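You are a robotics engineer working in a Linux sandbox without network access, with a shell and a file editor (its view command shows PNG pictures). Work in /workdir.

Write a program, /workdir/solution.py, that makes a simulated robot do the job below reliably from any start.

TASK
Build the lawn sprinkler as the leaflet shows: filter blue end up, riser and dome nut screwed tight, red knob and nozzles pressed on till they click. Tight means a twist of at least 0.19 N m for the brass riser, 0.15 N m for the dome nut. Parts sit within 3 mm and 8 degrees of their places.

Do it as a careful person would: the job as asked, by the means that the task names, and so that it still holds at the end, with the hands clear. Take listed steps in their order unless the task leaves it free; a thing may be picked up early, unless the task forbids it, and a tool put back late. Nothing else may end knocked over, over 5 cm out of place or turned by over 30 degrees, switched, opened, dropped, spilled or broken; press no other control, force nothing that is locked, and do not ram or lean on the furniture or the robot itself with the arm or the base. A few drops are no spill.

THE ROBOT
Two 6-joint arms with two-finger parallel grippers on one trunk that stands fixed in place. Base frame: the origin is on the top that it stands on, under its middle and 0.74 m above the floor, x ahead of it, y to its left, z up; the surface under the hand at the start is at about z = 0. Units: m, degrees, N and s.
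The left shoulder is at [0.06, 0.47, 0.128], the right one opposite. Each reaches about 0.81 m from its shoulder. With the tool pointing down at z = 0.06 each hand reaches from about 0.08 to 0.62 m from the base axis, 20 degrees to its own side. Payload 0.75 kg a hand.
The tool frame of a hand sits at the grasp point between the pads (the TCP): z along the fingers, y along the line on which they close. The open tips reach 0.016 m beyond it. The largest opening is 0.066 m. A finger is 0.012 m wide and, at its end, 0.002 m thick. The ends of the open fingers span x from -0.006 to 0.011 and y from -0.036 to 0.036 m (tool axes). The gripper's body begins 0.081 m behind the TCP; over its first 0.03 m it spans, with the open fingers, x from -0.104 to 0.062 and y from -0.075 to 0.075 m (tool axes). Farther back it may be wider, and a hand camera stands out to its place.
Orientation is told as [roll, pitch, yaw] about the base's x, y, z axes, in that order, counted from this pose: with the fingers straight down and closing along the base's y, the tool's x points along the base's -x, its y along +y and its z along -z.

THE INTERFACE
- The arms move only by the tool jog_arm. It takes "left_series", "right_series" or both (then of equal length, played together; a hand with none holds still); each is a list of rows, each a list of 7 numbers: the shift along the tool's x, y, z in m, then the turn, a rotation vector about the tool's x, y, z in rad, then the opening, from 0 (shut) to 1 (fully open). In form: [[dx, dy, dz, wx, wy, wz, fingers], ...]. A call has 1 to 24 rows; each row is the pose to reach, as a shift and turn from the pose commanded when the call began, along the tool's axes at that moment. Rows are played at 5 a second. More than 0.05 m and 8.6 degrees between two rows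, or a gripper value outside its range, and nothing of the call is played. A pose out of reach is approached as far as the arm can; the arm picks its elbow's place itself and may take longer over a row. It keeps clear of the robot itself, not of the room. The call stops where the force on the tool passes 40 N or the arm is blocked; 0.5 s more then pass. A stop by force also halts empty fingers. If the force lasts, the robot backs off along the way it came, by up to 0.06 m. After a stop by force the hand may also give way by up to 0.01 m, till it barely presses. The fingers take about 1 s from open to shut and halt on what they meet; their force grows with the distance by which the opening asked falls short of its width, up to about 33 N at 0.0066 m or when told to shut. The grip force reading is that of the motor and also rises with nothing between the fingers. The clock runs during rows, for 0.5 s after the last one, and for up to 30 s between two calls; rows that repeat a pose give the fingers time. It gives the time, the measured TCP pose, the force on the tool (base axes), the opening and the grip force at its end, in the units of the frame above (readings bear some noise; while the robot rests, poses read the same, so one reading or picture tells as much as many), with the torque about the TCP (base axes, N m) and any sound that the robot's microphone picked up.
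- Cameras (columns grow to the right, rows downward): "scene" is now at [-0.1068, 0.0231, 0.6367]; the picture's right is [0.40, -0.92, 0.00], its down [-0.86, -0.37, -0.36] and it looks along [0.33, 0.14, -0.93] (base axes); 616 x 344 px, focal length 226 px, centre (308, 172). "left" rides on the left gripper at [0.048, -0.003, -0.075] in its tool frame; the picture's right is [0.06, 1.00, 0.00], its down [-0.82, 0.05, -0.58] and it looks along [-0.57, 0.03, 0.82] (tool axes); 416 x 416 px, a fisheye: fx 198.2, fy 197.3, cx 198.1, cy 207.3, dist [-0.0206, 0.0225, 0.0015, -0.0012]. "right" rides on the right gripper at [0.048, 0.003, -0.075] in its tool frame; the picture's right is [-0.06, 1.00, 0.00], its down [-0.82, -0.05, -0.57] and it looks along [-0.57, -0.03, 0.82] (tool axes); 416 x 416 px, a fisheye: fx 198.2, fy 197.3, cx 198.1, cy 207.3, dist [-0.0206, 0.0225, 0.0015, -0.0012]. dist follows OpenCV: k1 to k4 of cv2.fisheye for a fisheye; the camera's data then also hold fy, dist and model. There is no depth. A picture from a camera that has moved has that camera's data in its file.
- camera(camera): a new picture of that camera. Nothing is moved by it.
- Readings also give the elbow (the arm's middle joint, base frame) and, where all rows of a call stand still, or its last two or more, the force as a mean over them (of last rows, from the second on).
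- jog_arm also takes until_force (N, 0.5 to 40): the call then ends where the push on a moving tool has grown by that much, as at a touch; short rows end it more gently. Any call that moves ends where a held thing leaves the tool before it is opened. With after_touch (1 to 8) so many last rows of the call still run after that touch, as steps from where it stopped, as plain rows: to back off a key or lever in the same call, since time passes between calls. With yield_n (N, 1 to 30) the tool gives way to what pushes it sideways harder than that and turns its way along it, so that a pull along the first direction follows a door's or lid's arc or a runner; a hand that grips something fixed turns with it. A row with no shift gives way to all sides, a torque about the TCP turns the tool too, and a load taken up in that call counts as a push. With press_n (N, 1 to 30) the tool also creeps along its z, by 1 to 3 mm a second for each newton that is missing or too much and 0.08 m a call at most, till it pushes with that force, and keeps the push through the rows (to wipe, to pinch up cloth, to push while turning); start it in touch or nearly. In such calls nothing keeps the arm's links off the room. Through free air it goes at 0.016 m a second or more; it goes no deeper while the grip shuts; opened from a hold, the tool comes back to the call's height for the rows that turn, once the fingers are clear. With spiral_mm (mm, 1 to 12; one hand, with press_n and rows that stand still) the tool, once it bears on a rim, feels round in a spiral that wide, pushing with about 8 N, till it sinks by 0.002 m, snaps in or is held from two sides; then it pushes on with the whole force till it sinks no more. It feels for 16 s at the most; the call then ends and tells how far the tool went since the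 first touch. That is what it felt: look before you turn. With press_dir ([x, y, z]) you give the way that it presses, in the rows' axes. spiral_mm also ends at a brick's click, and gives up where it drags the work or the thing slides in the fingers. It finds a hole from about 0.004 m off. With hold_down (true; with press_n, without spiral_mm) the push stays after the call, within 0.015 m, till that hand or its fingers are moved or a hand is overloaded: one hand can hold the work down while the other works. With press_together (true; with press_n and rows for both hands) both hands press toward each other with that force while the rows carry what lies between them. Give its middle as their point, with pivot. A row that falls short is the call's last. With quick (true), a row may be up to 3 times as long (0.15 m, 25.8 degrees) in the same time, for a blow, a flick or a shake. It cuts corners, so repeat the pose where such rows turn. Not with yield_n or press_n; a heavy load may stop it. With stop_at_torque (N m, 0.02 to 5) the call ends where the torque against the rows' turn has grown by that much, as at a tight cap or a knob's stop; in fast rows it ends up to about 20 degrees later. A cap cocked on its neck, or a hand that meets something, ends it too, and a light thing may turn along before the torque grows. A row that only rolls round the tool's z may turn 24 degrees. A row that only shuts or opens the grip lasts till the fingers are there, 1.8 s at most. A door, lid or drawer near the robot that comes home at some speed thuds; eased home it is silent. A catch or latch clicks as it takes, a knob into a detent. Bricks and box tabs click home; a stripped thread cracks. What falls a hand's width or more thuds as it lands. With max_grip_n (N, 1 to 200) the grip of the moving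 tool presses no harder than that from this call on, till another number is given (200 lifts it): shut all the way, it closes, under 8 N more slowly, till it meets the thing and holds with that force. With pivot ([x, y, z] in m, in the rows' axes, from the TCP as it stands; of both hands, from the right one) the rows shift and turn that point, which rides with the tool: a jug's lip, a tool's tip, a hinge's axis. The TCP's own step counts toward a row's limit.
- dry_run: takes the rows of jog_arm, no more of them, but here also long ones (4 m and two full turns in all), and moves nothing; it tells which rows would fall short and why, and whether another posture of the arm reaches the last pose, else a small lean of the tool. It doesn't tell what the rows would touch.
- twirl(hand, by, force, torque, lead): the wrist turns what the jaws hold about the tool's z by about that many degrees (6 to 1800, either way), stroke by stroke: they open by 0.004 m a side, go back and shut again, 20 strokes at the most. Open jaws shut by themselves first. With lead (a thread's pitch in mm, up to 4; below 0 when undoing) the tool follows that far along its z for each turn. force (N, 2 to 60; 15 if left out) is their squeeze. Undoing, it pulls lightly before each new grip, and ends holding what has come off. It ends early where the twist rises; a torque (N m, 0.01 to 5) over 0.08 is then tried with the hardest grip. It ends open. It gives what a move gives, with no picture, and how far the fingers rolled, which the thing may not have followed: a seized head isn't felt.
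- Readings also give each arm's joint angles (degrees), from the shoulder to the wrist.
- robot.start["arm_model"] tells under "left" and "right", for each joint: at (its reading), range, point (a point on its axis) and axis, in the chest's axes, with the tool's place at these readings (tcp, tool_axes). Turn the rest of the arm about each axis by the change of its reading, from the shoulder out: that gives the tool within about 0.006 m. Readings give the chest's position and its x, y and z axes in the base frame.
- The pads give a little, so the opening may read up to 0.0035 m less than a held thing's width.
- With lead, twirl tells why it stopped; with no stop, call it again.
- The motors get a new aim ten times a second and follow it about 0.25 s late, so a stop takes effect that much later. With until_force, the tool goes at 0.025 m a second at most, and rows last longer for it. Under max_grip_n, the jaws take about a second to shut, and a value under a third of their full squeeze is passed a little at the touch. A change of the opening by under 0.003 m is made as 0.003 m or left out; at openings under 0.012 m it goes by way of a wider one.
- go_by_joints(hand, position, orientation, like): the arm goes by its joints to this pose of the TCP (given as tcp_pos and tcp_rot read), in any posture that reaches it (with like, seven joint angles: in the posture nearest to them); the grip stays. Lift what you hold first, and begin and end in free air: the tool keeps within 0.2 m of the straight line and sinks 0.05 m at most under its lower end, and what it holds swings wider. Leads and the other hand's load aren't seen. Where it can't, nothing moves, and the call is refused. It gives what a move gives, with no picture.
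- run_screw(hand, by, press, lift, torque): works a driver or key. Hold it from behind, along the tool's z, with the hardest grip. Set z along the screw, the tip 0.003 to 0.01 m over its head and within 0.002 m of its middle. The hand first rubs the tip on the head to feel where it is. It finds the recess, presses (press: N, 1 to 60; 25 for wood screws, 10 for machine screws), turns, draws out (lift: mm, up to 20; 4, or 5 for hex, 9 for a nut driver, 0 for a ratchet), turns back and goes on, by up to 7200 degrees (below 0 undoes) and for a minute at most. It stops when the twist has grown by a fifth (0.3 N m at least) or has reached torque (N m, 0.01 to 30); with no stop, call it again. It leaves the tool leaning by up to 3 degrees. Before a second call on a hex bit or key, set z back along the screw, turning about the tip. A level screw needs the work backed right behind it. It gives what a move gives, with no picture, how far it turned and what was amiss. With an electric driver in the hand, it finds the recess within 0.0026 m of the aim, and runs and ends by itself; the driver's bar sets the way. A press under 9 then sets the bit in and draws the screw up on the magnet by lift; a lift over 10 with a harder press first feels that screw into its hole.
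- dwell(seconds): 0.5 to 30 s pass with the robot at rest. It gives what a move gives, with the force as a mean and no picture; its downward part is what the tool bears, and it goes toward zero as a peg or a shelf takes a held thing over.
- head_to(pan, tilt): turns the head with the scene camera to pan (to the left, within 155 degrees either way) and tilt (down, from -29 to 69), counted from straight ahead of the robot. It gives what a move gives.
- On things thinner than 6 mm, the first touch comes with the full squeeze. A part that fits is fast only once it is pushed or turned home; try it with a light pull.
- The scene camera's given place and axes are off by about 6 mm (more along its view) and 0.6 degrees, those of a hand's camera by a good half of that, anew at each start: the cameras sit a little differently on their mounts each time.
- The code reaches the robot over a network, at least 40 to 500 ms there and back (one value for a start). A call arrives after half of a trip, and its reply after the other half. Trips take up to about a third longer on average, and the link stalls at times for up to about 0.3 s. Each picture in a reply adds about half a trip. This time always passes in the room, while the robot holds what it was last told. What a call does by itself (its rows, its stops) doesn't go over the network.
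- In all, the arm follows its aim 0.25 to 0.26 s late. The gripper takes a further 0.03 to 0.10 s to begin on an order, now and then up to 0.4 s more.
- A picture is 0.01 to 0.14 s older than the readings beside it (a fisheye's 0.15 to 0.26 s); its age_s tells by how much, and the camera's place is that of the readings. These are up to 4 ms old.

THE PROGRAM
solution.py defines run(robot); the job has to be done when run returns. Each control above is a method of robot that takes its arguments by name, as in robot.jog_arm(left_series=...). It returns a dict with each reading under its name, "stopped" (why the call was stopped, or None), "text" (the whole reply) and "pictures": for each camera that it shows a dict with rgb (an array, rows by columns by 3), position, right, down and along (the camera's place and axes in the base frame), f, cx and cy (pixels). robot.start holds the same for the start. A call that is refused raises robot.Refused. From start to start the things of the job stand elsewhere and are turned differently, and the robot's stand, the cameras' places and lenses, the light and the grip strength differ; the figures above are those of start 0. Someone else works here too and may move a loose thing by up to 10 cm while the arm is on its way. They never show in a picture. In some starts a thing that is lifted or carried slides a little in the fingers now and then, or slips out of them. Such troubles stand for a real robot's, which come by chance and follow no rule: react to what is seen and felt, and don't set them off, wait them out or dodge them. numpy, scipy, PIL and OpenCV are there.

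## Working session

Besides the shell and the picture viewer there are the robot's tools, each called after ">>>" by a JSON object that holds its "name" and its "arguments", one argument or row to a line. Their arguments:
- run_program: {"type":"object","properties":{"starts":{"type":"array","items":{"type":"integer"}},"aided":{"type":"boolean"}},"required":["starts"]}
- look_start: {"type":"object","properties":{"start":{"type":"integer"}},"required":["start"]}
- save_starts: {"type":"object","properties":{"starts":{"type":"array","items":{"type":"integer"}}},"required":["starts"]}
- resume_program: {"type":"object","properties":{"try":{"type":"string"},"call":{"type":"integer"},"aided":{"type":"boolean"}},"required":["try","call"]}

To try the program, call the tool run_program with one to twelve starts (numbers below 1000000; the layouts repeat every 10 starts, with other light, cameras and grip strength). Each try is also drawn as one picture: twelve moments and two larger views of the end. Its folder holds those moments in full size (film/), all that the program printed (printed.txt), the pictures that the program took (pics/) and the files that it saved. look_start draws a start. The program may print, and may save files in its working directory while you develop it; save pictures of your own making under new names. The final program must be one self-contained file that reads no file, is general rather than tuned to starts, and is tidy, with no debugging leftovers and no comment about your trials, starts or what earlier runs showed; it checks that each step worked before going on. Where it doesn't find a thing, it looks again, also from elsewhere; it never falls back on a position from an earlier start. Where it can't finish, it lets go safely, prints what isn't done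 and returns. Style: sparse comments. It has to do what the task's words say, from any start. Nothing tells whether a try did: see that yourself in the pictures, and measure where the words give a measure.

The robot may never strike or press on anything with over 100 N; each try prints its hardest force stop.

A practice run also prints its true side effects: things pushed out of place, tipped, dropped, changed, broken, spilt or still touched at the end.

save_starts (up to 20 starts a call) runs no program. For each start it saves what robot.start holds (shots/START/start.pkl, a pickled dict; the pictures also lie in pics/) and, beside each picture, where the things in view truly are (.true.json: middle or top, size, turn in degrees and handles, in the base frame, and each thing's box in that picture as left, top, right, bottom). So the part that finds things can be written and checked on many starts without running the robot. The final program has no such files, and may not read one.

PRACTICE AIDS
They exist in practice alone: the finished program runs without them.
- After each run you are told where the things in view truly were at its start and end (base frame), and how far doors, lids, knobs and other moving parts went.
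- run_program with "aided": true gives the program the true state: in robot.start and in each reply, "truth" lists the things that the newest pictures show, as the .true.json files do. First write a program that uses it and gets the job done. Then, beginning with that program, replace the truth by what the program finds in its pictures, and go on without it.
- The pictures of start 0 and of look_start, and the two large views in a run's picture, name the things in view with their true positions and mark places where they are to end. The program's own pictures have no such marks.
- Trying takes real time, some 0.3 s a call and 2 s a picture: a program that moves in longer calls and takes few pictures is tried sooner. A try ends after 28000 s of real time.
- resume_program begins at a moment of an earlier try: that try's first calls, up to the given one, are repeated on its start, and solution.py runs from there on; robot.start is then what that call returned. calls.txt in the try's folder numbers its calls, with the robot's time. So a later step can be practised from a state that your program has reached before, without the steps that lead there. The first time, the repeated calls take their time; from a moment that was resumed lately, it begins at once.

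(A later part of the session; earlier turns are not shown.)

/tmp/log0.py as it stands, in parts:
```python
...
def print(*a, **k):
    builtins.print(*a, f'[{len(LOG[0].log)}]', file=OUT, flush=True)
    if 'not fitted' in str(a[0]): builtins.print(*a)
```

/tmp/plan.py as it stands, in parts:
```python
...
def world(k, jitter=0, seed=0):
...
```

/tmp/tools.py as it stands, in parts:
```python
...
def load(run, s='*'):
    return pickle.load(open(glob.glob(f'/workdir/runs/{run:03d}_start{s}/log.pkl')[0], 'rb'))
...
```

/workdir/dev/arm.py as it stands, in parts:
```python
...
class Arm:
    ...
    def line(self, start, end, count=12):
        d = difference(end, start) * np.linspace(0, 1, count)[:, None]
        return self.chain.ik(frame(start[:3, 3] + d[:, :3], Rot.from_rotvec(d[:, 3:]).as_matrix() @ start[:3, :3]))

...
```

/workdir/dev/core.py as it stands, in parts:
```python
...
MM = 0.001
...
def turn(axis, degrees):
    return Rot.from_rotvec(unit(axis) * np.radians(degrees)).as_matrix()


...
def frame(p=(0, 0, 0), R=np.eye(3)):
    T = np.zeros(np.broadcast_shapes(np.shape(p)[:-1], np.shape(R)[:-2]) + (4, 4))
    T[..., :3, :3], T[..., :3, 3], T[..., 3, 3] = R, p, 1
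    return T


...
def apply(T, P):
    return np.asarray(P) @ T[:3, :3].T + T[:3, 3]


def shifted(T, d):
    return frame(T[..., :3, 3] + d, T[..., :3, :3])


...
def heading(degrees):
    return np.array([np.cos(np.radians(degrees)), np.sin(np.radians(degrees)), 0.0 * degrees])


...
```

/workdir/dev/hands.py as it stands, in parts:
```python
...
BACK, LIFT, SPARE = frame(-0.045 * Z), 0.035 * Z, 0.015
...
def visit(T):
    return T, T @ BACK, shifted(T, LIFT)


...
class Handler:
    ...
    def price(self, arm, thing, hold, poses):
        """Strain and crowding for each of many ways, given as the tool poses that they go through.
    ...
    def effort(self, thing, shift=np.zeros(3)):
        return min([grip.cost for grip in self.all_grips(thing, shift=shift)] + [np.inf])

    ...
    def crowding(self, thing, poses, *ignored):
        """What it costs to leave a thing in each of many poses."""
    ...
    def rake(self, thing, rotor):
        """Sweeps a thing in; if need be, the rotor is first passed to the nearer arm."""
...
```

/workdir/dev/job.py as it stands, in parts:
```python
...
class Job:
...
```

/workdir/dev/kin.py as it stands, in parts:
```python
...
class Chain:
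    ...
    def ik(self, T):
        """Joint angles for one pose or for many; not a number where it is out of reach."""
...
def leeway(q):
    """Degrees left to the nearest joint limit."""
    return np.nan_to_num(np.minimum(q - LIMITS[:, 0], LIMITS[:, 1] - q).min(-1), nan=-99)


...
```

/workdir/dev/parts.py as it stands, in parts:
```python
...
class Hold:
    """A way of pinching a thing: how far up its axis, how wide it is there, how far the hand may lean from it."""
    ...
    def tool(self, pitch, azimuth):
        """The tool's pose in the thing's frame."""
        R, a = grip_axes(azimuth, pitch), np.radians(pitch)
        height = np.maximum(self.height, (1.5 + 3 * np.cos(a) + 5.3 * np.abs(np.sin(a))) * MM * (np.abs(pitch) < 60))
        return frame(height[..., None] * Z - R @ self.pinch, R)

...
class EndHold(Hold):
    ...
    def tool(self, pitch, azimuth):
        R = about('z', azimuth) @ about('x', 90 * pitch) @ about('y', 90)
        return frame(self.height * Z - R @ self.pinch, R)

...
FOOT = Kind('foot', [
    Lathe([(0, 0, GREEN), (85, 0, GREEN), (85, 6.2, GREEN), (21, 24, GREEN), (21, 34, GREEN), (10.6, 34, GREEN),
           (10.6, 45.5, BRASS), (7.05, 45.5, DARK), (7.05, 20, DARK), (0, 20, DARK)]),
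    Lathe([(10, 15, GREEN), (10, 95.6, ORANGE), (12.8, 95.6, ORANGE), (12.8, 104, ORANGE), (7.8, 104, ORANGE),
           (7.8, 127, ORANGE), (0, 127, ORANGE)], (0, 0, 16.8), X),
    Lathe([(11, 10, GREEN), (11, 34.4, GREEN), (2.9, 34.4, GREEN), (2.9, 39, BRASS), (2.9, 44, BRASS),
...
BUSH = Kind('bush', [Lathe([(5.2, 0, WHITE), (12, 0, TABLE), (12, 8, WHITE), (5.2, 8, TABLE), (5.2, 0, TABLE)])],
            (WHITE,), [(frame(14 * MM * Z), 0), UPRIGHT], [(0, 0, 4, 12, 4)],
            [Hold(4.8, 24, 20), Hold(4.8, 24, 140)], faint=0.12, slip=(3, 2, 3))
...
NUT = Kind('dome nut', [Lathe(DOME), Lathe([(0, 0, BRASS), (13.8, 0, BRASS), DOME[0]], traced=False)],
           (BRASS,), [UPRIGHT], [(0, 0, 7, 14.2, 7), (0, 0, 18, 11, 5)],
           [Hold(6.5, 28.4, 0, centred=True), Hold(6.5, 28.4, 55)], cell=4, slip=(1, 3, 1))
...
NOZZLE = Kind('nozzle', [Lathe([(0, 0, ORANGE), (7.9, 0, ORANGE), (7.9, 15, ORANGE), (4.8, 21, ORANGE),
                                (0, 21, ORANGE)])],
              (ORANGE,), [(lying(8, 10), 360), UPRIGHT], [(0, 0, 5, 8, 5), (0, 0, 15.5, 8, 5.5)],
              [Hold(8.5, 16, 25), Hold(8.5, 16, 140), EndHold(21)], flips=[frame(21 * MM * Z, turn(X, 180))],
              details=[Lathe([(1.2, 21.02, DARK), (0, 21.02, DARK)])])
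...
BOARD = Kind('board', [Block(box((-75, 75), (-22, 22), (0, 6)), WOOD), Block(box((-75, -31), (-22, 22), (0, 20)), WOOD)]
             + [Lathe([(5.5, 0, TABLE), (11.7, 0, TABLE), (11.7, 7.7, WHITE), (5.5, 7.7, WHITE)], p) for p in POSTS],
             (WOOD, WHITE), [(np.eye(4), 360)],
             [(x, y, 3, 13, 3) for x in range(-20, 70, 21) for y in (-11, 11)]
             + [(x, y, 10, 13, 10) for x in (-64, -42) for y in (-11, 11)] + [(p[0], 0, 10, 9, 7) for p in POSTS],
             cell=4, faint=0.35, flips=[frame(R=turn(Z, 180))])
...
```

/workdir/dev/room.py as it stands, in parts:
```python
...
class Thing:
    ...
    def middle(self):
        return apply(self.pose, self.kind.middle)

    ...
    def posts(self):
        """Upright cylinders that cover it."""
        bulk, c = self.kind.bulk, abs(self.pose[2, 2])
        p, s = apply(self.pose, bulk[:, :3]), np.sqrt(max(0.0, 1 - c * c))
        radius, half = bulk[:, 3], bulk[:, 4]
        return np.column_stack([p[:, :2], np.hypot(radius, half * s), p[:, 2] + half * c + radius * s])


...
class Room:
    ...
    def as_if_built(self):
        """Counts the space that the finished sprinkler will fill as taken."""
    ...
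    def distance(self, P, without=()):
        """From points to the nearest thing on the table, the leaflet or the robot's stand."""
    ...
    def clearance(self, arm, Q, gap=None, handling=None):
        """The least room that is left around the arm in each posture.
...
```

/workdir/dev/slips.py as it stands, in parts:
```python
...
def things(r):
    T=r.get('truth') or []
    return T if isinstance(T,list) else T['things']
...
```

```bash
cd /workdir/dev; export PYTHONPATH=$PYTHONPATH:.; cat plan.py | head -40; cat mk.sh; cat > w1.py <<'E'
from plan import *
link, room = world(5); J = Job(link, room, None); H = J.hands
nut = next(t for t in room.things if t.kind is NUT)
print([(t.kind.name, t.middle[:2].round(2).tolist()) for t in room.things]); print(room.leaflet.round(2))
nut.pose = frame([0.673, -0.176, 0])
arm = room.arms[1]
for hold in (NUT.holds[0], Hold(6.5, 28.4, 140)):
  for p in hold.pitches:
    T = nut.pose @ hold.tool(np.full(len(hold.azimuths), p), hold.azimuths)
    P = visit(T); Q = arm.chain.ik(np.stack(P)); lw = leeway(Q).min(0)
    k = lw.argmax()
    if lw[k] > -20:
        ok = lw > 0
        c = [room.clearance(arm, Q[j][ok], hold.width + SPARE, nut).max() if ok.any() else None for j in range(2)]
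        print(p, hold.azimuths[k], lw[k].round(1), Q[:, k].round().tolist(), c, H.price(arm, nut, hold, P).min())
  print()
E
python3 w1.py
```

```text
from tools import *
import sys, time
LAY = pickle.load(open('layouts.pkl', 'rb'))
LEAF = {0: (-0.17, -0.07, 4), 7: (-0.16, -0.07, 4), 8: (-0.24, -0.09, 10)}
def world(k, jitter=0, seed=0):
    rng = np.random.default_rng(seed); link = FakeLink([(0, 0, {})]); arms = []
    class A(Arm):
        q = None; gap = JAW
        def __init__(s, hand):
            s.hand, s.chain, s.stated, s.link, s.load, s.opening = hand, CH[hand], CH[hand], link, None, 1.0
            s.q = np.array([-25, -25, 75, 0, 100, 0.]); s.mount = frame([0.048, 0, -0.075], np.array([[0, 1, 0], [-0.82, 0, -0.57], [-0.57, 0, 0.82]]).T)
        def follow(s, path, pace=0): s.q = path[-1]
    room = Room([A('left'), A('right')]); T = []
    for t in LAY[k]:
        c, yaw, n = np.array(t['centre']), t['yaw'], t['name']; c0 = c * [1, 1, 0] + np.r_[rng.normal(size=2) * jitter, 0] * ('b' not in n.split()[-1][:1])
        if 'foot' in n: T.insert(0, Thing(FOOT, frame(c * [1, 1, 0] - 0.021 * heading(yaw), turn(Z, yaw))))
        elif 'leaflet' in n: room.leaflet = frame(c * [1, 1, 0], turn(Z, yaw - 90))
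        elif 'riser' in n: T.append(Thing(RISER, frame(c0, turn(Z, yaw + 180)) @ lying(12.9, 56.5, 6)))
        elif 'nozzle' in n: T.append(Thing(NOZZLE, frame(c0, turn(Z, yaw + 180)) @ lying(8, 10.5)))
        elif 'filter' in n: T.append(Thing(FILTER, frame(c0, turn(Z, yaw + 180)) @ (lying(6.4, 18) if t['tilt'] else np.eye(4))))
        elif 'bush' in n: T.append(Thing(BUSH, frame(c0 + 0.014 * Z)))
        else: T.append(Thing({'knob': KNOB, 'rotor': ROTOR, 'nut': NUT, 'board': BOARD}[n.split()[-1]], frame(c0, turn(Z, yaw + 180))))
    if k in LEAF: room.leaflet = place_of(LEAF[k])
    room.things = T
    return link, room
def simulate(k, jitter=0, seed=0):
    link, room = world(k, jitter, seed); job = Job(link, room, None); H = job.hands; out = []; t0 = time.time()
    def go(arm, T):
        try: room.hand_over(arm); room.go(arm, arm.chain.ik(T))
        except Trouble: out.append('NOWAY'); arm.q = arm.chain.ik(T)
    p = job.better_place()
    if p is not None: out.append(f'drag{((p - job.foot.pose[:3, 3])[:2] * 100).round()}'); job.foot.pose = frame(p, job.foot.pose[:3, :3])
    for thing in [t for t in room.things if t.kind in (NUT, NOZZLE)]:
        with room.as_if_built(): ok = H.all_grips(thing)
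        if ok: continue
        try: g = H.easiest(thing)
        except Trouble: out.append(f'NOEARLY{(thing.middle[:2] * 100).round(1)}'); continue
        a = g.arm; T = thing.pose @ g.hold.tool(g.pitch, g.azimuth); a.gap = g.hold.width + SPARE; a.opening = 0
        go(a, T @ BACK); a.load, a.held, a.grasp, a.q = thing, g, inv(T) @ thing.pose, a.chain.ik(shifted(T, LIFT)); a.__class__.pose = property(lambda s: s.chain.fk(s.q))
        def put(arm, pose, axes):
#!/bin/bash
cd /workdir/dev; cat core.py kin.py parts.py sight.py arm.py room.py gauge.py scout.py hands.py job.py "$@" log0.py > ../solution.py; cd ..; python3 -c "import solution"; date
[('foot', [0.3, 0.04]), ('filter', [0.3, -0.13]), ('bush', [0.5, -0.14]), ('rotor', [0.13, 0.17]), ('riser', [0.52, -0.26]), ('nozzle', [0.16, 0.34]), ('nozzle', [0.08, 0.01]), ('nozzle', [0.1, 0.34]), ('dome nut', [0.6, -0.14]), ('red knob', [0.4, -0.22]), ('bush', [0.53, -0.18]), ('board', [0.5, -0.14])]
[[ 0.5  -0.87  0.    0.18]
 [ 0.87  0.5   0.   -0.3 ]
 [ 0.    0.    1.    0.  ]
 [ 0.    0.    0.    1.  ]]
25.0 30.0 -0.4 [[25.0, 62.0, 31.0, 2.0, 62.0, -6.0], [25.0, 53.0, 42.0, 3.0, 61.0, -6.0], [25.0, 62.0, 24.0, 2.0, 69.0, -5.0]] [None, None] inf
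-25.0 220.0 3.0 [[23.0, 61.0, 33.0, 8.0, 62.0, 161.0], [23.0, 52.0, 43.0, 8.0, 61.0, 160.0], [23.0, 61.0, 27.0, 7.0, 68.0, 162.0]] [np.float64(-0.02675313619345788), np.float64(-0.017411586854621124)] inf
35.0 30.0 14.2 [[25.0, 52.0, 55.0, 5.0, 39.0, -8.0], [24.0, 43.0, 64.0, 5.0, 38.0, -9.0], [25.0, 49.0, 52.0, 4.0, 44.0, -8.0]] [np.float64(-0.013285057917778386), np.float64(0.009268754671574755)] inf
-35.0 190.0 12.5 [[29.0, 52.0, 54.0, -17.0, 41.0, -152.0], [30.0, 44.0, 63.0, -17.0, 41.0, -150.0], [29.0, 50.0, 52.0, -15.0, 46.0, -153.0]] [np.float64(-0.01722342026690804), np.float64(0.007908082537859042)] inf
40.0 40.0 15.9 [[22.0, 50.0, 60.0, 21.0, 33.0, -32.0], [21.0, 41.0, 70.0, 23.0, 33.0, -34.0], [22.0, 47.0, 58.0, 19.0, 37.0, -29.0]] [np.float64(-0.010434065535346843), np.float64(0.01749556720486919)] inf
-40.0 190.0 16.2 [[30.0, 50.0, 61.0, -23.0, 33.0, -145.0], [31.0, 41.0, 71.0, -25.0, 32.0, -142.0], [30.0, 47.0, 60.0, -21.0, 37.0, -148.0]] [np.float64(-0.012072059256031192), np.float64(0.01329576300373849)] inf
45.0 50.0 15.3 [[19.0, 51.0, 61.0, 40.0, 34.0, -58.0], [17.0, 42.0, 71.0, 43.0, 34.0, -62.0], [19.0, 48.0, 60.0, 36.0, 38.0, -53.0]] [np.float64(-0.004393263062533265), np.float64(0.02003317050428738)] inf
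-45.0 230.0 15.7 [[19.0, 50.0, 63.0, 41.0, 33.0, 121.0], [17.0, 42.0, 73.0, 44.0, 34.0, 117.0], [19.0, 47.0, 62.0, 38.0, 37.0, 125.0]] [np.float64(-0.0033686189006552347), np.float64(0.012737920091984135)] inf
55.0 0.0 13.1 [[34.0, 50.0, 69.0, -69.0, 29.0, 88.0], [36.0, 41.0, 80.0, -73.0, 30.0, 93.0], [34.0, 46.0, 69.0, -63.0, 31.0, 80.0]] [np.float64(-0.002946021693842865), np.float64(0.011503078009513976)] inf
-55.0 240.0 13.0 [[15.0, 53.0, 64.0, 66.0, 39.0, 90.0], [12.0, 45.0, 73.0, 68.0, 41.0, 85.0], [15.0, 50.0, 63.0, 62.0, 41.0, 95.0]] [np.float64(-0.13150316525409622), np.float64(-0.001420193149197349)] inf

25.0 30.0 -0.4 [[25.0, 62.0, 31.0, 2.0, 62.0, -6.0], [25.0, 53.0, 42.0, 3.0, 61.0, -6.0], [25.0, 62.0, 24.0, 2.0, 69.0, -5.0]] [None, None] inf
-25.0 220.0 3.0 [[23.0, 61.0, 33.0, 8.0, 62.0, 161.0], [23.0, 52.0, 43.0, 8.0, 61.0, 160.0], [23.0, 61.0, 27.0, 7.0, 68.0, 162.0]] [np.float64(-0.02675313619345788), np.float64(-0.017411586854621124)] inf
35.0 30.0 14.2 [[25.0, 52.0, 55.0, 5.0, 39.0, -8.0], [24.0, 43.0, 64.0, 5.0, 38.0, -9.0], [25.0, 49.0, 52.0, 4.0, 44.0, -8.0]] [np.float64(-0.013285057917778386), np.float64(0.009268754671574755)] inf
-35.0 190.0 12.5 [[29.0, 52.0, 54.0, -17.0, 41.0, -152.0], [30.0, 44.0, 63.0, -17.0, 41.0, -150.0], [29.0, 50.0, 52.0, -15.0, 46.0, -153.0]] [np.float64(-0.01722342026690804), np.float64(0.007908082537859042)] inf
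40.0 40.0 15.9 [[22.0, 50.0, 60.0, 21.0, 33.0, -32.0], [21.0, 41.0, 70.0, 23.0, 33.0, -34.0], [22.0, 47.0, 58.0, 19.0, 37.0, -29.0]] [np.float64(-0.010434065535346843), np.float64(0.01749556720486919)] inf
-40.0 190.0 16.2 [[30.0, 50.0, 61.0, -23.0, 33.0, -145.0], [31.0, 41.0, 71.0, -25.0, 32.0, -142.0], [30.0, 47.0, 60.0, -21.0, 37.0, -148.0]] [np.float64(-0.012072059256031192), np.float64(0.01329576300373849)] inf
45.0 50.0 15.3 [[19.0, 51.0, 61.0, 40.0, 34.0, -58.0], [17.0, 42.0, 71.0, 43.0, 34.0, -62.0], [19.0, 48.0, 60.0, 36.0, 38.0, -53.0]] [np.float64(-0.004393263062533265), np.float64(0.02003317050428738)] inf
-45.0 230.0 15.7 [[19.0, 50.0, 63.0, 41.0, 33.0, 121.0], [17.0, 42.0, 73.0, 44.0, 34.0, 117.0], [19.0, 47.0, 62.0, 38.0, 37.0, 125.0]] [np.float64(-0.0033686189006552347), np.float64(0.012737920091984135)] inf
55.0 0.0 13.1 [[34.0, 50.0, 69.0, -69.0, 29.0, 88.0], [36.0, 41.0, 80.0, -73.0, 30.0, 93.0], [34.0, 46.0, 69.0, -63.0, 31.0, 80.0]] [np.float64(-0.002946021693842865), np.float64(0.011503078009513976)] inf
-55.0 240.0 13.0 [[15.0, 53.0, 64.0, 66.0, 39.0, 90.0], [12.0, 45.0, 73.0, 68.0, 41.0, 85.0], [15.0, 50.0, 63.0, 62.0, 41.0, 95.0]] [np.float64(-0.13150316525409622), np.float64(-0.001420193149197349)] inf
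70.0 0.0 11.1 [[35.0, 52.0, 77.0, -111.0, 36.0, 129.0], [38.0, 45.0, 88.0, -113.0, 39.0, 134.0], [35.0, 47.0, 77.0, -106.0, 34.0, 123.0]] [np.float64(-0.12850909349393125), np.float64(-0.03616365479600113)] inf
-70.0 240.0 10.5 [[13.0, 55.0, 70.0, 97.0, 44.0, 60.0], [10.0, 49.0, 80.0, 99.0, 47.0, 55.0], [13.0, 51.0, 70.0, 94.0, 43.0, 65.0]] [np.float64(-0.36724516582896205), np.float64(-0.2748997271310319)] inf
90.0 60.0 2.6 [[12.0, 63.0, 68.0, 121.0, 60.0, -140.0], [8.0, 59.0, 79.0, 120.0, 65.0, -145.0], [12.0, 58.0, 71.0, 120.0, 59.0, -138.0]] [np.float64(-0.3377999999999998), np.float64(-0.3378000000000003)] inf
-90.0 240.0 1.8 [[12.0, 64.0, 68.0, 121.0, 60.0, 39.0], [8.0, 60.0, 78.0, 120.0, 66.0, 35.0], [12.0, 59.0, 71.0, 120.0, 59.0, 42.0]] [np.float64(-0.6461999999999999), np.float64(-0.6461999999999989)] inf
110.0 60.0 -11.1 [[13.0, 77.0, 56.0, 135.0, 76.0, -146.0], [10.0, 75.0, 65.0, 133.0, 83.0, -150.0], [13.0, 71.0, 61.0, 135.0, 75.0, -146.0]] [None, None] inf
-110.0 240.0 -11.8 [[13.0, 78.0, 54.0, 135.0, 76.0, 34.0], [10.0, 76.0, 64.0, 133.0, 83.0, 30.0], [13.0, 72.0, 60.0, 135.0, 75.0, 34.0]] [None, None] inf
```

```bash
cd /workdir; for d in runs/05[4-9]_start* runs/061_start*; do m=$(grep -h -E "not where it was|has moved" $d/printed.txt | sort | uniq -c | tr -s ' ' | tr '\n' ';'); [ -n "$m" ] && echo "${d#runs/} $m"; done; ls -d runs/05[4-9]_start* runs/061_start* | wc -l; cd dev; cat mc3.py; cat mc4.py; nproc
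```

```text
054_start120  1 the riser has moved;
054_start122  1 the bush is not where it was;
054_start128  1 the rotor is not where it was;
054_start129  1 the bush is not where it was;
057_start142  1 the rotor is not where it was;
057_start143  1 the dome nut is not where it was;
057_start146  1 the nozzle is not where it was;
057_start148  1 the dome nut is not where it was;
058_start155  1 the nozzle is not where it was;
058_start157  1 the nozzle is not where it was;
058_start158  1 the dome nut is not where it was;
059_start162  1 the rotor is not where it was;
059_start165  4 the dome nut has moved;
059_start166  2 the bush is not where it was; 3 the nozzle is not where it was;
059_start167  1 the nozzle is not where it was;
059_start168  1 the red knob is not where it was;
061_start175  1 the dome nut is not where it was;
061_start178  1 the nozzle is not where it was;
63
from plan import *
import collections
rng = np.random.default_rng(2); tot = collections.Counter(); bad = []
for k in range(10):
    link, room = world(k); H = Job(link, room, None).hands; line = []
    for thing in room.things[1:]:
        if thing.kind in (BUSH, BOARD): continue
        home = thing.pose; c = collections.Counter()
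        for n in range(24):
            m = apply(home, thing.kind.middle) * [1, 1, 0]
            thing.pose = frame(m + rng.uniform(0.03, 0.1) * heading(rng.uniform(0, 360))) @ frame(-m) @ home
            P = thing.posts()
            if (room.distance(np.column_stack([P[:, :2], 0 * P[:, 0]]), [thing]) - P[:, 2]).min() < 0.01: continue
            H.doubt = 0; tag = 'ok'
            if H.effort(thing) == np.inf:
                H.doubt = 0.01; tag = 'marg' if H.effort(thing) < np.inf else 'none'
                bad.append((k, room.things.index(thing), thing.pose, tag))
            c[tag] += 1; tot[thing.kind.name, tag] += 1
        thing.pose = home
        if c['ok'] < sum(c.values()): line.append(f"{thing.kind.name}{(home[:2,3]*100).round().astype(int)} {dict(c)}")
    print(k, '; '.join(line), flush=True)
print(sorted(tot.items())); pickle.dump(bad, open('/tmp/bad.pkl', 'wb'))
from plan import *
bad = pickle.load(open('/tmp/bad.pkl', 'rb'))
for k, i, pose, tag in bad:
    link, room = world(k); H = Job(link, room, None).hands
    rotor = next(t for t in room.things if t.kind is ROTOR); thing = room.things[i]
    if tag != 'none' or thing is rotor: continue
    thing.pose = pose
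    res = 'rake' if next(H.rakings(thing, rotor), None) else None
    if not res and len({g.arm for g in H.all_grips(rotor)}) == 1:
        grip = H.easiest(rotor); arm = grip.arm
        places = frame(H.free_spots(rotor)[:, None], about('z', HEADINGS)).reshape(-1, 4, 4)
        cost = H.price(arm, rotor, grip.hold, visit(places @ grip.hold.level(grip.pitch))) + H.crowding(rotor, places) + 3 * np.linalg.norm(places[:, :3, 3] - TABLE_MIDDLE, axis=1)
        rotor.pose = places[cost.argmin()]
        res = ('shift+rake' if next(H.rakings(thing, rotor), None) else 'NONE after shift') + str(rotor.pose[:2, 3].round(2)) + str({g.arm.hand for g in H.all_grips(rotor)})
    print(k, thing.kind.name, thing.middle[:2].round(3), res, flush=True)
2
```

```bash
cd /workdir/dev; export PYTHONPATH=$PYTHONPATH:.; cat > mc6.py <<'E'
from plan import *
import collections
rng = np.random.default_rng(3); tot = collections.Counter(); bad = []
for k in range(10):
    link, room = world(k); H = Job(link, room, None).hands; line = []
    for thing in room.things[1:]:
        if thing.kind in (BUSH, BOARD): continue
        home = thing.pose; c = collections.Counter()
        for n in range(30):
            m = apply(home, thing.kind.middle) * [1, 1, 0]
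            thing.pose = frame(m + rng.uniform(0.04, 0.1) * heading(rng.uniform(0, 360))) @ frame(-m) @ home
            P = thing.posts()
            if (room.distance(np.column_stack([P[:, :2], 0 * P[:, 0]]), [thing]) - P[:, 2]).min() < 0.015: continue
            H.doubt = 0.01; tag = 'ok'
            if H.effort(thing) == np.inf:
                tag = 'none'
                bad.append((k, room.things.index(thing), thing.pose, tag))
            c[tag] += 1; tot[thing.kind.name, tag] += 1
        thing.pose = home
        if c['ok'] < sum(c.values()): line.append(f"{thing.kind.name}{(home[:2,3]*100).round().astype(int)} {c['none']}/{sum(c.values())}")
    print(k, '; '.join(line), flush=True)
print(sorted(tot.items())); pickle.dump(bad, open('/tmp/bad.pkl', 'wb'))
E
time python3 mc6.py
```

```text
0 
1 riser[55 -2] 3/18
2 filter[ 68 -21] 10/20
3 nozzle[ 8 23] 5/24
4 nozzle[65 29] 2/23; nozzle[67 22] 5/28
5 nozzle[11 35] 3/14; dome nut[ 60 -14] 9/23
6 rotor[  3 -17] 2/21; nozzle[ 3 16] 4/19; nozzle[-2 22] 20/26
7 riser[ 9 -4] 2/16
8 filter[  4 -14] 1/11; rotor[ 1 27] 5/19; nozzle[ 5 12] 2/23; red knob[ -1 -30] 5/22
9 nozzle[60 21] 2/30; nozzle[67  8] 25/30
[(('dome nut', 'none'), 9), (('dome nut', 'ok'), 188), (('filter', 'none'), 11), (('filter', 'ok'), 173), (('nozzle', 'none'), 68), (('nozzle', 'ok'), 580), (('red knob', 'none'), 5), (('red knob', 'ok'), 201), (('riser', 'none'), 5), (('riser', 'ok'), 162), (('rotor', 'none'), 7), (('rotor', 'ok'), 208)]
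real	0m57.019s
user	0m53.956s
sys	0m3.208s
```

```bash
cd /workdir/dev; export PYTHONPATH=$PYTHONPATH:.; cat > mc7.py <<'E'
from plan import *
import sys
bad = pickle.load(open('/tmp/bad.pkl', 'rb'))
class OffHold(Hold):
    def __init__(s, at, *a, **k): super().__init__(*a, **k); s.at = np.array(at) * MM
    def tool(s, pitch, azimuth): return shifted(super().tool(pitch, azimuth), s.at)
BH = OffHold((-53, 0, 0), 13, 44, 55, range(0, 360, 90))
EDGES = [(np.array([x, s * 22, 0]) * MM, s * 90) for x in (35, 62) for s in (1, -1)]
def rakings(H, thing, rake, free):
    hold, posts = BH, thing.posts()
    pitch, azimuth = np.meshgrid(hold.pitches, hold.azimuths, indexing='ij')
    tools = hold.tool(pitch, azimuth)
    picks = {arm: H.price(arm, rake, hold, visit(rake.pose @ tools)) for arm in H.room.arms}
    if free: picks = {arm: np.zeros_like(p) for arm, p in picks.items()}
    for way, length in product(np.arange(0, 360, 7.5), (0.05, 0.08, 0.11)):
        stroke = length * heading(way)
        after = H.effort(thing, stroke)
        if after == np.inf: continue
        after += H.crowding(thing, shifted(thing.pose, stroke)[None])[0] + 10 * length
        if after == np.inf: continue
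        behind = (((thing.middle - posts[:, :3]) @ heading(way)) + posts[:, 2]).max()
        for point, normal in EDGES:
            R = turn(Z, way - normal)
            o = thing.middle * [1, 1, 0] - behind * heading(way) - R @ point + 0.002 * Z
            ends = frame([o - 0.008 * heading(way), o + stroke], R)
            first, last = ends[:, None, None] @ tools
            poses = first, last, shifted(first, LIFT), shifted(last, LIFT)
            risk = after + H.crowding(rake, ends, thing).sum()
            for arm, pick in picks.items() if risk < np.inf else ():
                cost = pick + H.price(arm, rake, hold, poses) + risk
                k = np.unravel_index(cost.argmin(), cost.shape)
                if cost[k] < np.inf: yield arm.hand[0], int(pitch[k]), int(azimuth[k])
n = -1
for k, i, pose, tag in bad:
    link, room = world(k); H = Job(link, room, None).hands; H.doubt = 0.01
    thing = room.things[i]
    if thing.kind not in (NUT, NOZZLE): continue
    if thing.kind is NOZZLE:
        with room.as_if_built(): hem = H.effort(thing)
        if hem >= H.effort(thing) + 1.5: continue
    n += 1
    if n % 2 != int(sys.argv[1]) or (k == 9 and n % 6 > 1): continue
    thing.pose = pose
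    board = next(t for t in room.things if t.kind is BOARD)
    room.things = [t for t in room.things if t.kind in (FOOT, BOARD, NUT, NOZZLE)]
    with room.as_if_built():
        a = next(rakings(H, thing, board, False), None)
        b = a or next(rakings(H, thing, board, True), None)
    print(k, thing.kind.name, thing.middle[:2].round(3), 'direct' if a else 'free' if b else 'NONE', b, flush=True)
E
(timeout 560 python3 mc7.py 0 > /tmp/m0.txt & timeout 560 python3 mc7.py 1 > /tmp/m1.txt; wait); sort /tmp/m0.txt /tmp/m1.txt
```

```text
3 nozzle [-0.01  0.26] free ('l', 55, 90)
3 nozzle [-0.02  0.2 ] free ('l', 55, 90)
3 nozzle [0.   0.29] free ('l', 55, 90)
3 nozzle [0.01 0.26] free ('l', 55, 90)
3 nozzle [0.07 0.19] free ('l', -35, 90)
4 nozzle [0.69 0.12] direct ('l', -45, 270)
4 nozzle [0.71 0.14] direct ('l', 45, 90)
4 nozzle [0.74 0.15] direct ('l', -45, 270)
4 nozzle [0.74 0.19] direct ('l', 45, 90)
4 nozzle [0.75 0.21] direct ('l', -45, 270)
4 nozzle [0.75 0.26] direct ('l', -45, 270)
4 nozzle [0.76 0.3 ] direct ('l', 45, 90)
5 dome nut [ 0.61 -0.09] direct ('l', 35, 0)
5 dome nut [ 0.62 -0.09] direct ('r', 35, 90)
5 dome nut [ 0.64 -0.08] direct ('l', 35, 0)
5 dome nut [ 0.64 -0.12] direct ('l', 35, 0)
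5 dome nut [ 0.66 -0.13] free ('r', -40, 180)
5 dome nut [ 0.66 -0.15] direct ('r', -35, 270)
5 dome nut [ 0.67 -0.1 ] free ('r', 35, 0)
5 dome nut [ 0.68 -0.13] free ('r', 35, 0)
5 dome nut [ 0.69 -0.12] free ('r', 40, 0)
5 nozzle [0.04 0.33] free ('l', 55, 90)
5 nozzle [0.05 0.32] free ('l', -45, 270)
5 nozzle [0.05 0.33] free ('l', -45, 270)
8 nozzle [-0.02  0.1 ] free ('l', 45, 0)
8 nozzle [-0.03  0.15] free ('l', 35, 0)
```

```bash
cd /workdir/dev; grep -n "def \|^class " scout.py; sed -n '/def singling_out/,/def survey/p' scout.py | head -5; sed -n '/    def refresh/,$p' scout.py
```

```text
8:class Scout:
9:    def __init__(self, link, room):
12:    def panorama(self, pans=(80, -80, 0)):
19:    def overview(self, arm):
27:    def peer(self, point, before=None, steepness=0.85):
45:    def singling_out(self, things, view):
56:    def spot(self, thing, views, centre, radius):
76:    def refresh(self, thing, view):
90:    def leads(self, thing, views):
95:    def reachable(self, points):
99:    def search(self, thing, leads, tries):
115:    def locate(self, thing):
137:    def note_leaflet(self, views, foot):
146:    def survey(self):
183:    def rough_foot(self, views):
    def singling_out(self, things, view):
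        """The picture with the other things marked: they may hide these or look like them."""
        view = copy(view)
        view.free, view.clutter = view.free.copy(), list(view.clutter)
        for other in self.room.things:
    def refresh(self, thing, view):
        """Measures a thing that should be where it was. Tells whether it is."""
        kind, plain = thing.kind, self.singling_out([thing], view)
        for view, reaches in product((plain, plain.shaded()), ((4, 3, 2, 2), (12, 8, 5, 3, 2, 2))):
            found = fit([view], kind.solids, thing.pose, (6, 6, 0.5, *kind.play(thing.pose), 12),
                        self.room.slope(thing, thing.pose), kind.middle, reaches)
            shown = showing(view, kind.solids, found.pose, kind.colours[0])
            self.link.robot.note(tag='refresh', kind=kind.name, shown=shown, quality=found.quality, count=found.count, pose=found.pose, was=thing.pose)
            stayed = found.count > 150 and np.linalg.norm((found.pose - thing.pose)[:3, 3]) < 2 * MM
            if found.quality > (0.42 if stayed else 0.7 - 0.025 * len(reaches)) and shown > 0.35:
                self.room.move(thing, found.pose)
                return True
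        return False

    def leads(self, thing, views):
        views = [self.singling_out([thing], view) for view in views]
        found = [f for view in views for f in scan([view], thing.kind, TABLE_MIDDLE, 0.68, self.reachable)]
        return [apply(pose, thing.kind.middle) for _, pose in sorted(found, key=lambda f: -f[0])]

    def reachable(self, points):
        reach = np.min([np.linalg.norm((points - arm.chain.shoulder)[:, :2], axis=1) for arm in self.room.arms], 0)
        return (reach > 0.11) & (reach < 0.74) & (points[:, 0] > -0.2)

    def search(self, thing, leads, tries):
        """Looks closely at one lead after another."""
        seen = []
        for point in leads:
            if len(seen) < tries and all(np.linalg.norm(point - p) > 0.06 for p in seen):
                seen.append(point)
                with suppress(Trouble):
                    view = self.peer(point)
                    found = self.spot(thing, [view], point, 0.04) or self.spot(thing, [view], point, 0.14)
                    found = found and self.spot(thing, [view, self.peer(found.middle, view)], found.middle, 0.04)
                    if found:
                        thing.kind = found.kind
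                        self.room.move(thing, found.pose)
                        return True
        return False

    def locate(self, thing):
        """Finds a thing: where it was last, then wherever wider pictures suggest, then all over the table."""
        if thing.base:
            self.search(thing.base, [thing.base.middle], 1)
        near = None if thing.pose is None else thing.middle * [1, 1, 0] + 0.012 * Z
        if near is not None and self.search(thing, [near], 1):
            return
        for arm in self.room.arms:
            self.room.park(arm)
        views = self.panorama()
        if self.search(thing, self.leads(thing, views), 3):
            return
        for arm in self.room.arms:
            views = self.overview(arm)
            self.room.park(arm)
            if self.search(thing, self.leads(thing, views), 3):
                return
        grid = np.array([(x, y, 0.01) for x in np.arange(0, 0.7, 0.16) for y in np.arange(-0.48, 0.5, 0.16)])
        grid, near = grid[self.reachable(grid)], TABLE_MIDDLE if near is None else near
        if not self.search(thing, sorted(grid, key=lambda p: np.linalg.norm(p - near)), 30):
            raise Trouble(f'the {thing.kind.name} was not found')

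    def note_leaflet(self, views, foot):
        for view in views:
            view = copy(view)
            view.free = view.free.copy()
            view.hide(FOOT.solids, foot.pose)
            score, pose = find_leaflet(view)
            if score > self.leaflet_score:
                self.leaflet_score, self.room.leaflet = score, pose

    def survey(self):
        """Finds the foot and the leaflet, calibrates both arms and finds all the parts."""
        room = self.room
        for arm in room.arms:
            arm.sync()
        views = [self.link.picture('scene')] + self.panorama((60, -60))
        foot = Thing(FOOT, self.rough_foot(views))
        room.things = [foot]
        self.note_leaflet(views, foot)
        for arm in room.arms:
            room.go(arm, np.array([arm.q[0], -10, 68, 0, 105, arm.q[5]]))
            room.park(arm)
        views = self.panorama()
        foot.pose = self.rough_foot(views)
        self.note_leaflet(views, foot)
        feet = []
        for arm in room.arms:
            self.note_leaflet(self.overview(arm), foot)
            room.park(arm)
        for arm in room.arms:
            gauge = Gauge(arm, foot)
            feet.append(gauge.run(room))
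            debug(arm.hand, gauge.x[:6], foot.pose[:2, 3] / MM, round(bearing(foot.pose[:3, 0]), 1))
            room.park(arm)
        foot.pose = reconcile(room.arms, feet)
        self.leaflet_score = min(self.leaflet_score, 0.3)
        for arm in room.arms:
            views += self.overview(arm)
            room.park(arm)
        self.note_leaflet(views[-8:], foot)
        for kind in (ROTOR, RISER, KNOB, NUT, NOZZLE, NOZZLE, NOZZLE, FILTER, BOARD):
            thing = Thing(kind, None)
            if not self.search(thing, self.leads(thing, views), 4):
                self.locate(thing)
            room.things.append(thing)
        room.things += [Thing(BUSH, thing.pose @ frame(post * MM), thing) for post in POSTS]

    def rough_foot(self, views):
        found = [f for view in views for f in scan([view], FOOT, TABLE_MIDDLE, 0.5, count=2)]
        if not found:
            raise Trouble('the foot was not found')
        return max(found, key=lambda f: f[0])[1]
```

```bash
cd /workdir/dev; sed -n 25,75p scout.py; grep -n "def fit\b\|def fit(" -A48 sight.py | head -80; grep -n "def showing" -A16 sight.py; sed -n '/def go(/,$p' room.py
```

```text
        return views

    def peer(self, point, before=None, steepness=0.85):
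        """A close, slanting picture of a point, from another side than the picture `before`."""
        for lean, far in ((0.7, 0.21), (1.2, 0.33)):
            for arm in sorted(self.room.arms, key=lambda a: np.linalg.norm(a.chain.shoulder - point)):
                self.room.hand_over(arm)
                Q = self.room.viewpoints(arm, point, (0.17, far), lean, 0.07)
                if len(Q):
                    eyes = (arm.chain.fk(Q) @ arm.mount)[:, :3, 3]
                    sight, slant = point + np.linspace(0.3, 1, 8)[:, None, None] * (eyes - point), unit(eyes - point)
                    merit = (20 * np.minimum(self.room.distance(sight).min(0), 0.02)
                             - 2 * np.abs(slant[:, 2] - steepness) - np.abs(Q - arm.q).max(1) / 600)
                    if before:
                        merit += np.minimum(np.linalg.norm(slant - unit(before.pose[:3, 3] - point), axis=1), 0.7)
                    arm.opening = 0.0 if arm.load else 1.0
                    self.room.go(arm, Q[merit.argmax()])
                    return arm.look()
        raise Trouble('no view of the place')

    def singling_out(self, things, view):
        """The picture with the other things marked: they may hide these or look like them."""
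        view = copy(view)
        view.free, view.clutter = view.free.copy(), list(view.clutter)
        for other in self.room.things:
            if other not in things:
                view.clutter.append((other.kind.solids, inv(view.pose) @ other.pose))
                if other.kind is FOOT or other.kind.colours[0] == things[0].kind.colours[0]:
                    view.hide(other.kind.solids, other.pose, GREEN if things[0].handled else None)
        return view

    def spot(self, thing, views, centre, radius):
        """The thing as close pictures show it near a point, or None."""
        views, best, chosen = [self.singling_out([thing], view) for view in views], 0, None
        ground = self.room.ground if thing.handled else None
        kind = thing.kind.fallen if thing.handled else thing.kind
        guesses = scan(views, kind, centre, radius, count=2, ground=ground)[:4]
        guesses += [(score, double) for score, pose in guesses for double in kind.doubles(pose)]
        if kind is FOOT:
            guesses += [(score, frame(pose[:3, 3], thing.pose[:3, :3])) for score, pose in guesses]
        for score, pose in guesses:
            under, slope = apply(pose, kind.middle) * [1, 1, 0], self.room.slope(thing, pose)
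            if ground:
                pose = frame(under + ground(under) * Z, slope) @ shifted(pose, -under)
            found = fit(views, kind.solids, pose, (5, 5, 0.5, *kind.play(pose), 15), slope, kind.middle)
            self.link.robot.note(tag='spot', kind=kind.name, score=score, quality=found.quality, count=found.count, pose=found.pose)
            merit = score * found.quality ** 2
            if score > kind.faint and found.quality > 0.5 and found.count > 12 and merit > best:
                best, chosen = merit, Thing(kind.proper if pose[2, 2] > 0.9 else kind, found.pose)
        return chosen

114:def fit(views, solids, pose, spread, axes=np.eye(3), pivot=(0, 0, 0), reaches=(6, 3, 2, 2), span=1.0):
115-    """Moves a model till its outline lies on the pictures' edges.
116-
117-    `spread` tells how far it may be off along and about `axes`, in mm and degrees.
118-    Only what lies within `span` of the pivot counts."""
119-    centre = apply(pose, pivot)
120-    prior = 1 / np.maximum(np.r_[np.array(spread[:3]) * MM, np.radians(spread[3:])], 1e-6) ** 2
121-    x, now = np.zeros(6), pose
122-    for reach in reaches:
123-        J, offset, match = [], [], []
124-        for view in views:
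125-            P, px, normal, colour = outline(view, [(solids, inv(view.pose) @ now)] + view.clutter, 0)
126-            near = np.linalg.norm(apply(view.pose, P) - apply(now, pivot), axis=1) < span
127-            P, px, normal, colour = P[near], px[near], normal[near], colour[:, near]
128-            if len(P):
129-                o, m = find_edges(view, px, normal, colour, reach)
130-                g = np.stack([((view.project(P + 1e-5 * e) - px) * normal).sum(1) / 1e-5
131-                              for e in axes.T @ view.pose[:3, :3]], 1)
132-                lever = (apply(view.pose, P) - apply(now, pivot)) @ axes
133-                J.append(np.hstack([g, np.cross(lever, g)]))
134-                offset.append(o)
135-                match.append(m)
136-        if sum(map(len, J)) < 6:
137-            return Fit(pose, 0.0, 0, np.zeros((6, 6)))
138-        J, offset, match = np.vstack(J), np.concatenate(offset), np.concatenate(match)
139-        trust = ramp(match, 0.08, 0.4) * min(1, 40 * len(views) / len(J)) / 0.35 ** 2
140-        step = np.zeros(6)
141-        for k in range(8):
142-            weight = trust / (1 + ((J @ step - offset) / max(0.45, reach / (1.5 + k))) ** 2)
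143-            H = J.T @ (J * weight[:, None])
144-            step = np.linalg.solve(H + np.diag(prior), J.T @ (weight * offset) - prior * x)
145-        x = x + step
146-        R = Rot.from_rotvec(axes @ x[3:]).as_matrix()
147-        now = frame(centre + axes @ x[:3] + R @ (pose[:3, 3] - centre), R @ pose[:3, :3])
148-    good = (match > 0.1) / (1 + ((J @ step - offset) / 1.0) ** 4)
149-    return Fit(now, float(good.mean()), len(J), H)
150-
151-
152-def pixels_round(view, solids, T):
153-    corners = view.project(np.vstack([apply(T @ s.T, s.contour(inv(T @ s.T)[:3, 3], 0.02)[0]) for s in solids]))
154-    low, high = np.clip(corners.min(0), 0, view.size - 1), np.clip(corners.max(0), 0, view.size - 1)
155-    lines = [np.arange(a, b, max(0.5, (b - a) / 120)) for a, b in zip(low, high)]
156-    px = np.stack(np.meshgrid(*lines), -1).reshape(-1, 2)
157-    return px[view.inside(px)]
158-
159-
160-def showing(view, solids, pose, colour):
161-    """How well the picture has a colour where a model's visible faces have it."""
162-    T = inv(view.pose) @ pose
160:def showing(view, solids, pose, colour):
161-    """How well the picture has a colour where a model's visible faces have it."""
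162-    T = inv(view.pose) @ pose
163-    px = pixels_round(view, solids, T)
164-    _, colours, owner = cast([(solids, T)] + view.clutter, view.rays(px))
165-    px = px[(owner == 0) & (colours == colour)]
166-    return float(view.sample(view.colour[..., colour], px).mean()) if len(px) > 4 else 0.0
167-
168-
169-def hiding(view, solids, pose, colour):
170-    """How well the picture lacks a colour of other things just where a model covers them."""
171-    T = inv(view.pose) @ pose
172-    px = pixels_round(view, solids, T)
173-    px = px[cast(view.clutter, view.rays(px))[1] == colour]
174-    covered = cast([(solids, T)] + view.clutter, view.rays(px))[2] == 0
175-    score = view.sample(view.colour[..., colour], px)
176-    return float(score[~covered].mean() - score[covered].mean()) if 4 < covered.sum() < len(px) - 4 else 0.0
    def go(self, arm, goal, margin=0.025):
        arm.follow(self.route(arm, goal, margin))

    def viewpoints(self, arm, point, span, lean, floor, offset=-0.15):
        """Clear postures in which the hand's camera sees a point, with the hand at least `floor` up."""
        n, rng = 3000, self.random
        R = (Rot.from_rotvec(heading(rng.uniform(0, 360, n)).T * rng.uniform(0, lean, (n, 1))).as_matrix()
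             @ about('z', rng.uniform(0, 360, n)) @ DOWN)
        ahead = unit(rng.normal([offset, 0, 1], [0.06, 0.08, 0], (n, 3))) * rng.uniform(*span, (n, 1))
        Q = arm.chain.ik(frame(point - (R @ (arm.mount[:3, 3] + ahead)[..., None])[..., 0], R))
        Q = Q[(leeway(Q) > 4) & (np.abs(Q[:, 3]) < 80)][:250]
        if not len(Q):
            return Q
        return Q[(self.clearance(arm, Q, JAW) > 0.4 * floor) & (body(arm, Q, JAW)[0][..., 2].min(1) > floor)]

    def hand_over(self, arm):
        """Gets the other arm out of this one's way."""
        self.park(self.arms[arm is self.arms[0]])

    def park(self, arm):
        """Lifts an arm out of the other's way and out of the scene camera's view."""
        postures = np.array([[waist, -25, 75, 0, 100, 0] for waist in (-25, -45, 0)], float)
        goal = postures[np.argmax(np.minimum(self.clearance(arm, postures), 0.05))]
        if np.abs(arm.q - goal).max() > 8:
            self.go(arm, goal)
```

```bash
cd /workdir/dev; export PYTHONPATH=$PYTHONPATH:.; cat > w2.py <<'E'
from tools import *
for d in sorted(glob.glob('/workdir/runs/0[3-6]*_start*'))[::2]:
    try: L = pickle.load(open(d + '/log.pkl', 'rb'))
    except Exception: continue
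    B = []
    for n, kw, r in L:
        T = r.get('truth') if isinstance(r, dict) else None
        for th in [] if not T else T if isinstance(T, list) else T['things']:
            if 'board' in th['name']: B.append([*th['centre'], th['yaw']]); last = th
    if B and np.ptp(B, axis=0).max() > 0.0005: print(d[-12:], np.ptp(B, axis=0).round(3), end='; ')
print(last)
E
timeout 500 python3 w2.py
```

```text
/030_start11 [0. 0. 0. 1.]; /032_start17 [0. 0. 0. 0.]; /038_start24 [0. 0. 0. 1.]; /041_start27 [0. 0. 0. 0.]; /041_start38 [0. 0. 0. 0.]; /042_start31 [0. 0. 0. 1.]; /042_start33 [0. 0. 0. 1.]; /042_start37 [0. 0. 0. 0.]; /043_start41 [0. 0. 0. 1.]; /043_start48 [0. 0. 0. 0.]; /043_start56 [0. 0. 0. 1.]; /044_start58 [0. 0. 0. 0.]; /044_start62 [0. 0. 0. 1.]; /045_start66 [0. 0. 0. 1.]; /045_start68 [0. 0. 0. 1.]; 051_start101 [0. 0. 0. 1.]; 055_start134 [0. 0. 0. 1.]; 055_start138 [0. 0. 0. 0.]; 056_start135 [0. 0. 0. 1.]; 060_start166 [0. 0. 0. 1.]; {'name': 'parts board', 'centre': [0.379, 0.421, 0.01], 'size': [0.15, 0.044, 0.02], 'yaw': -111.0, 'tilt': 0, 'foot_top_z': [0.0, 0.02]}
```

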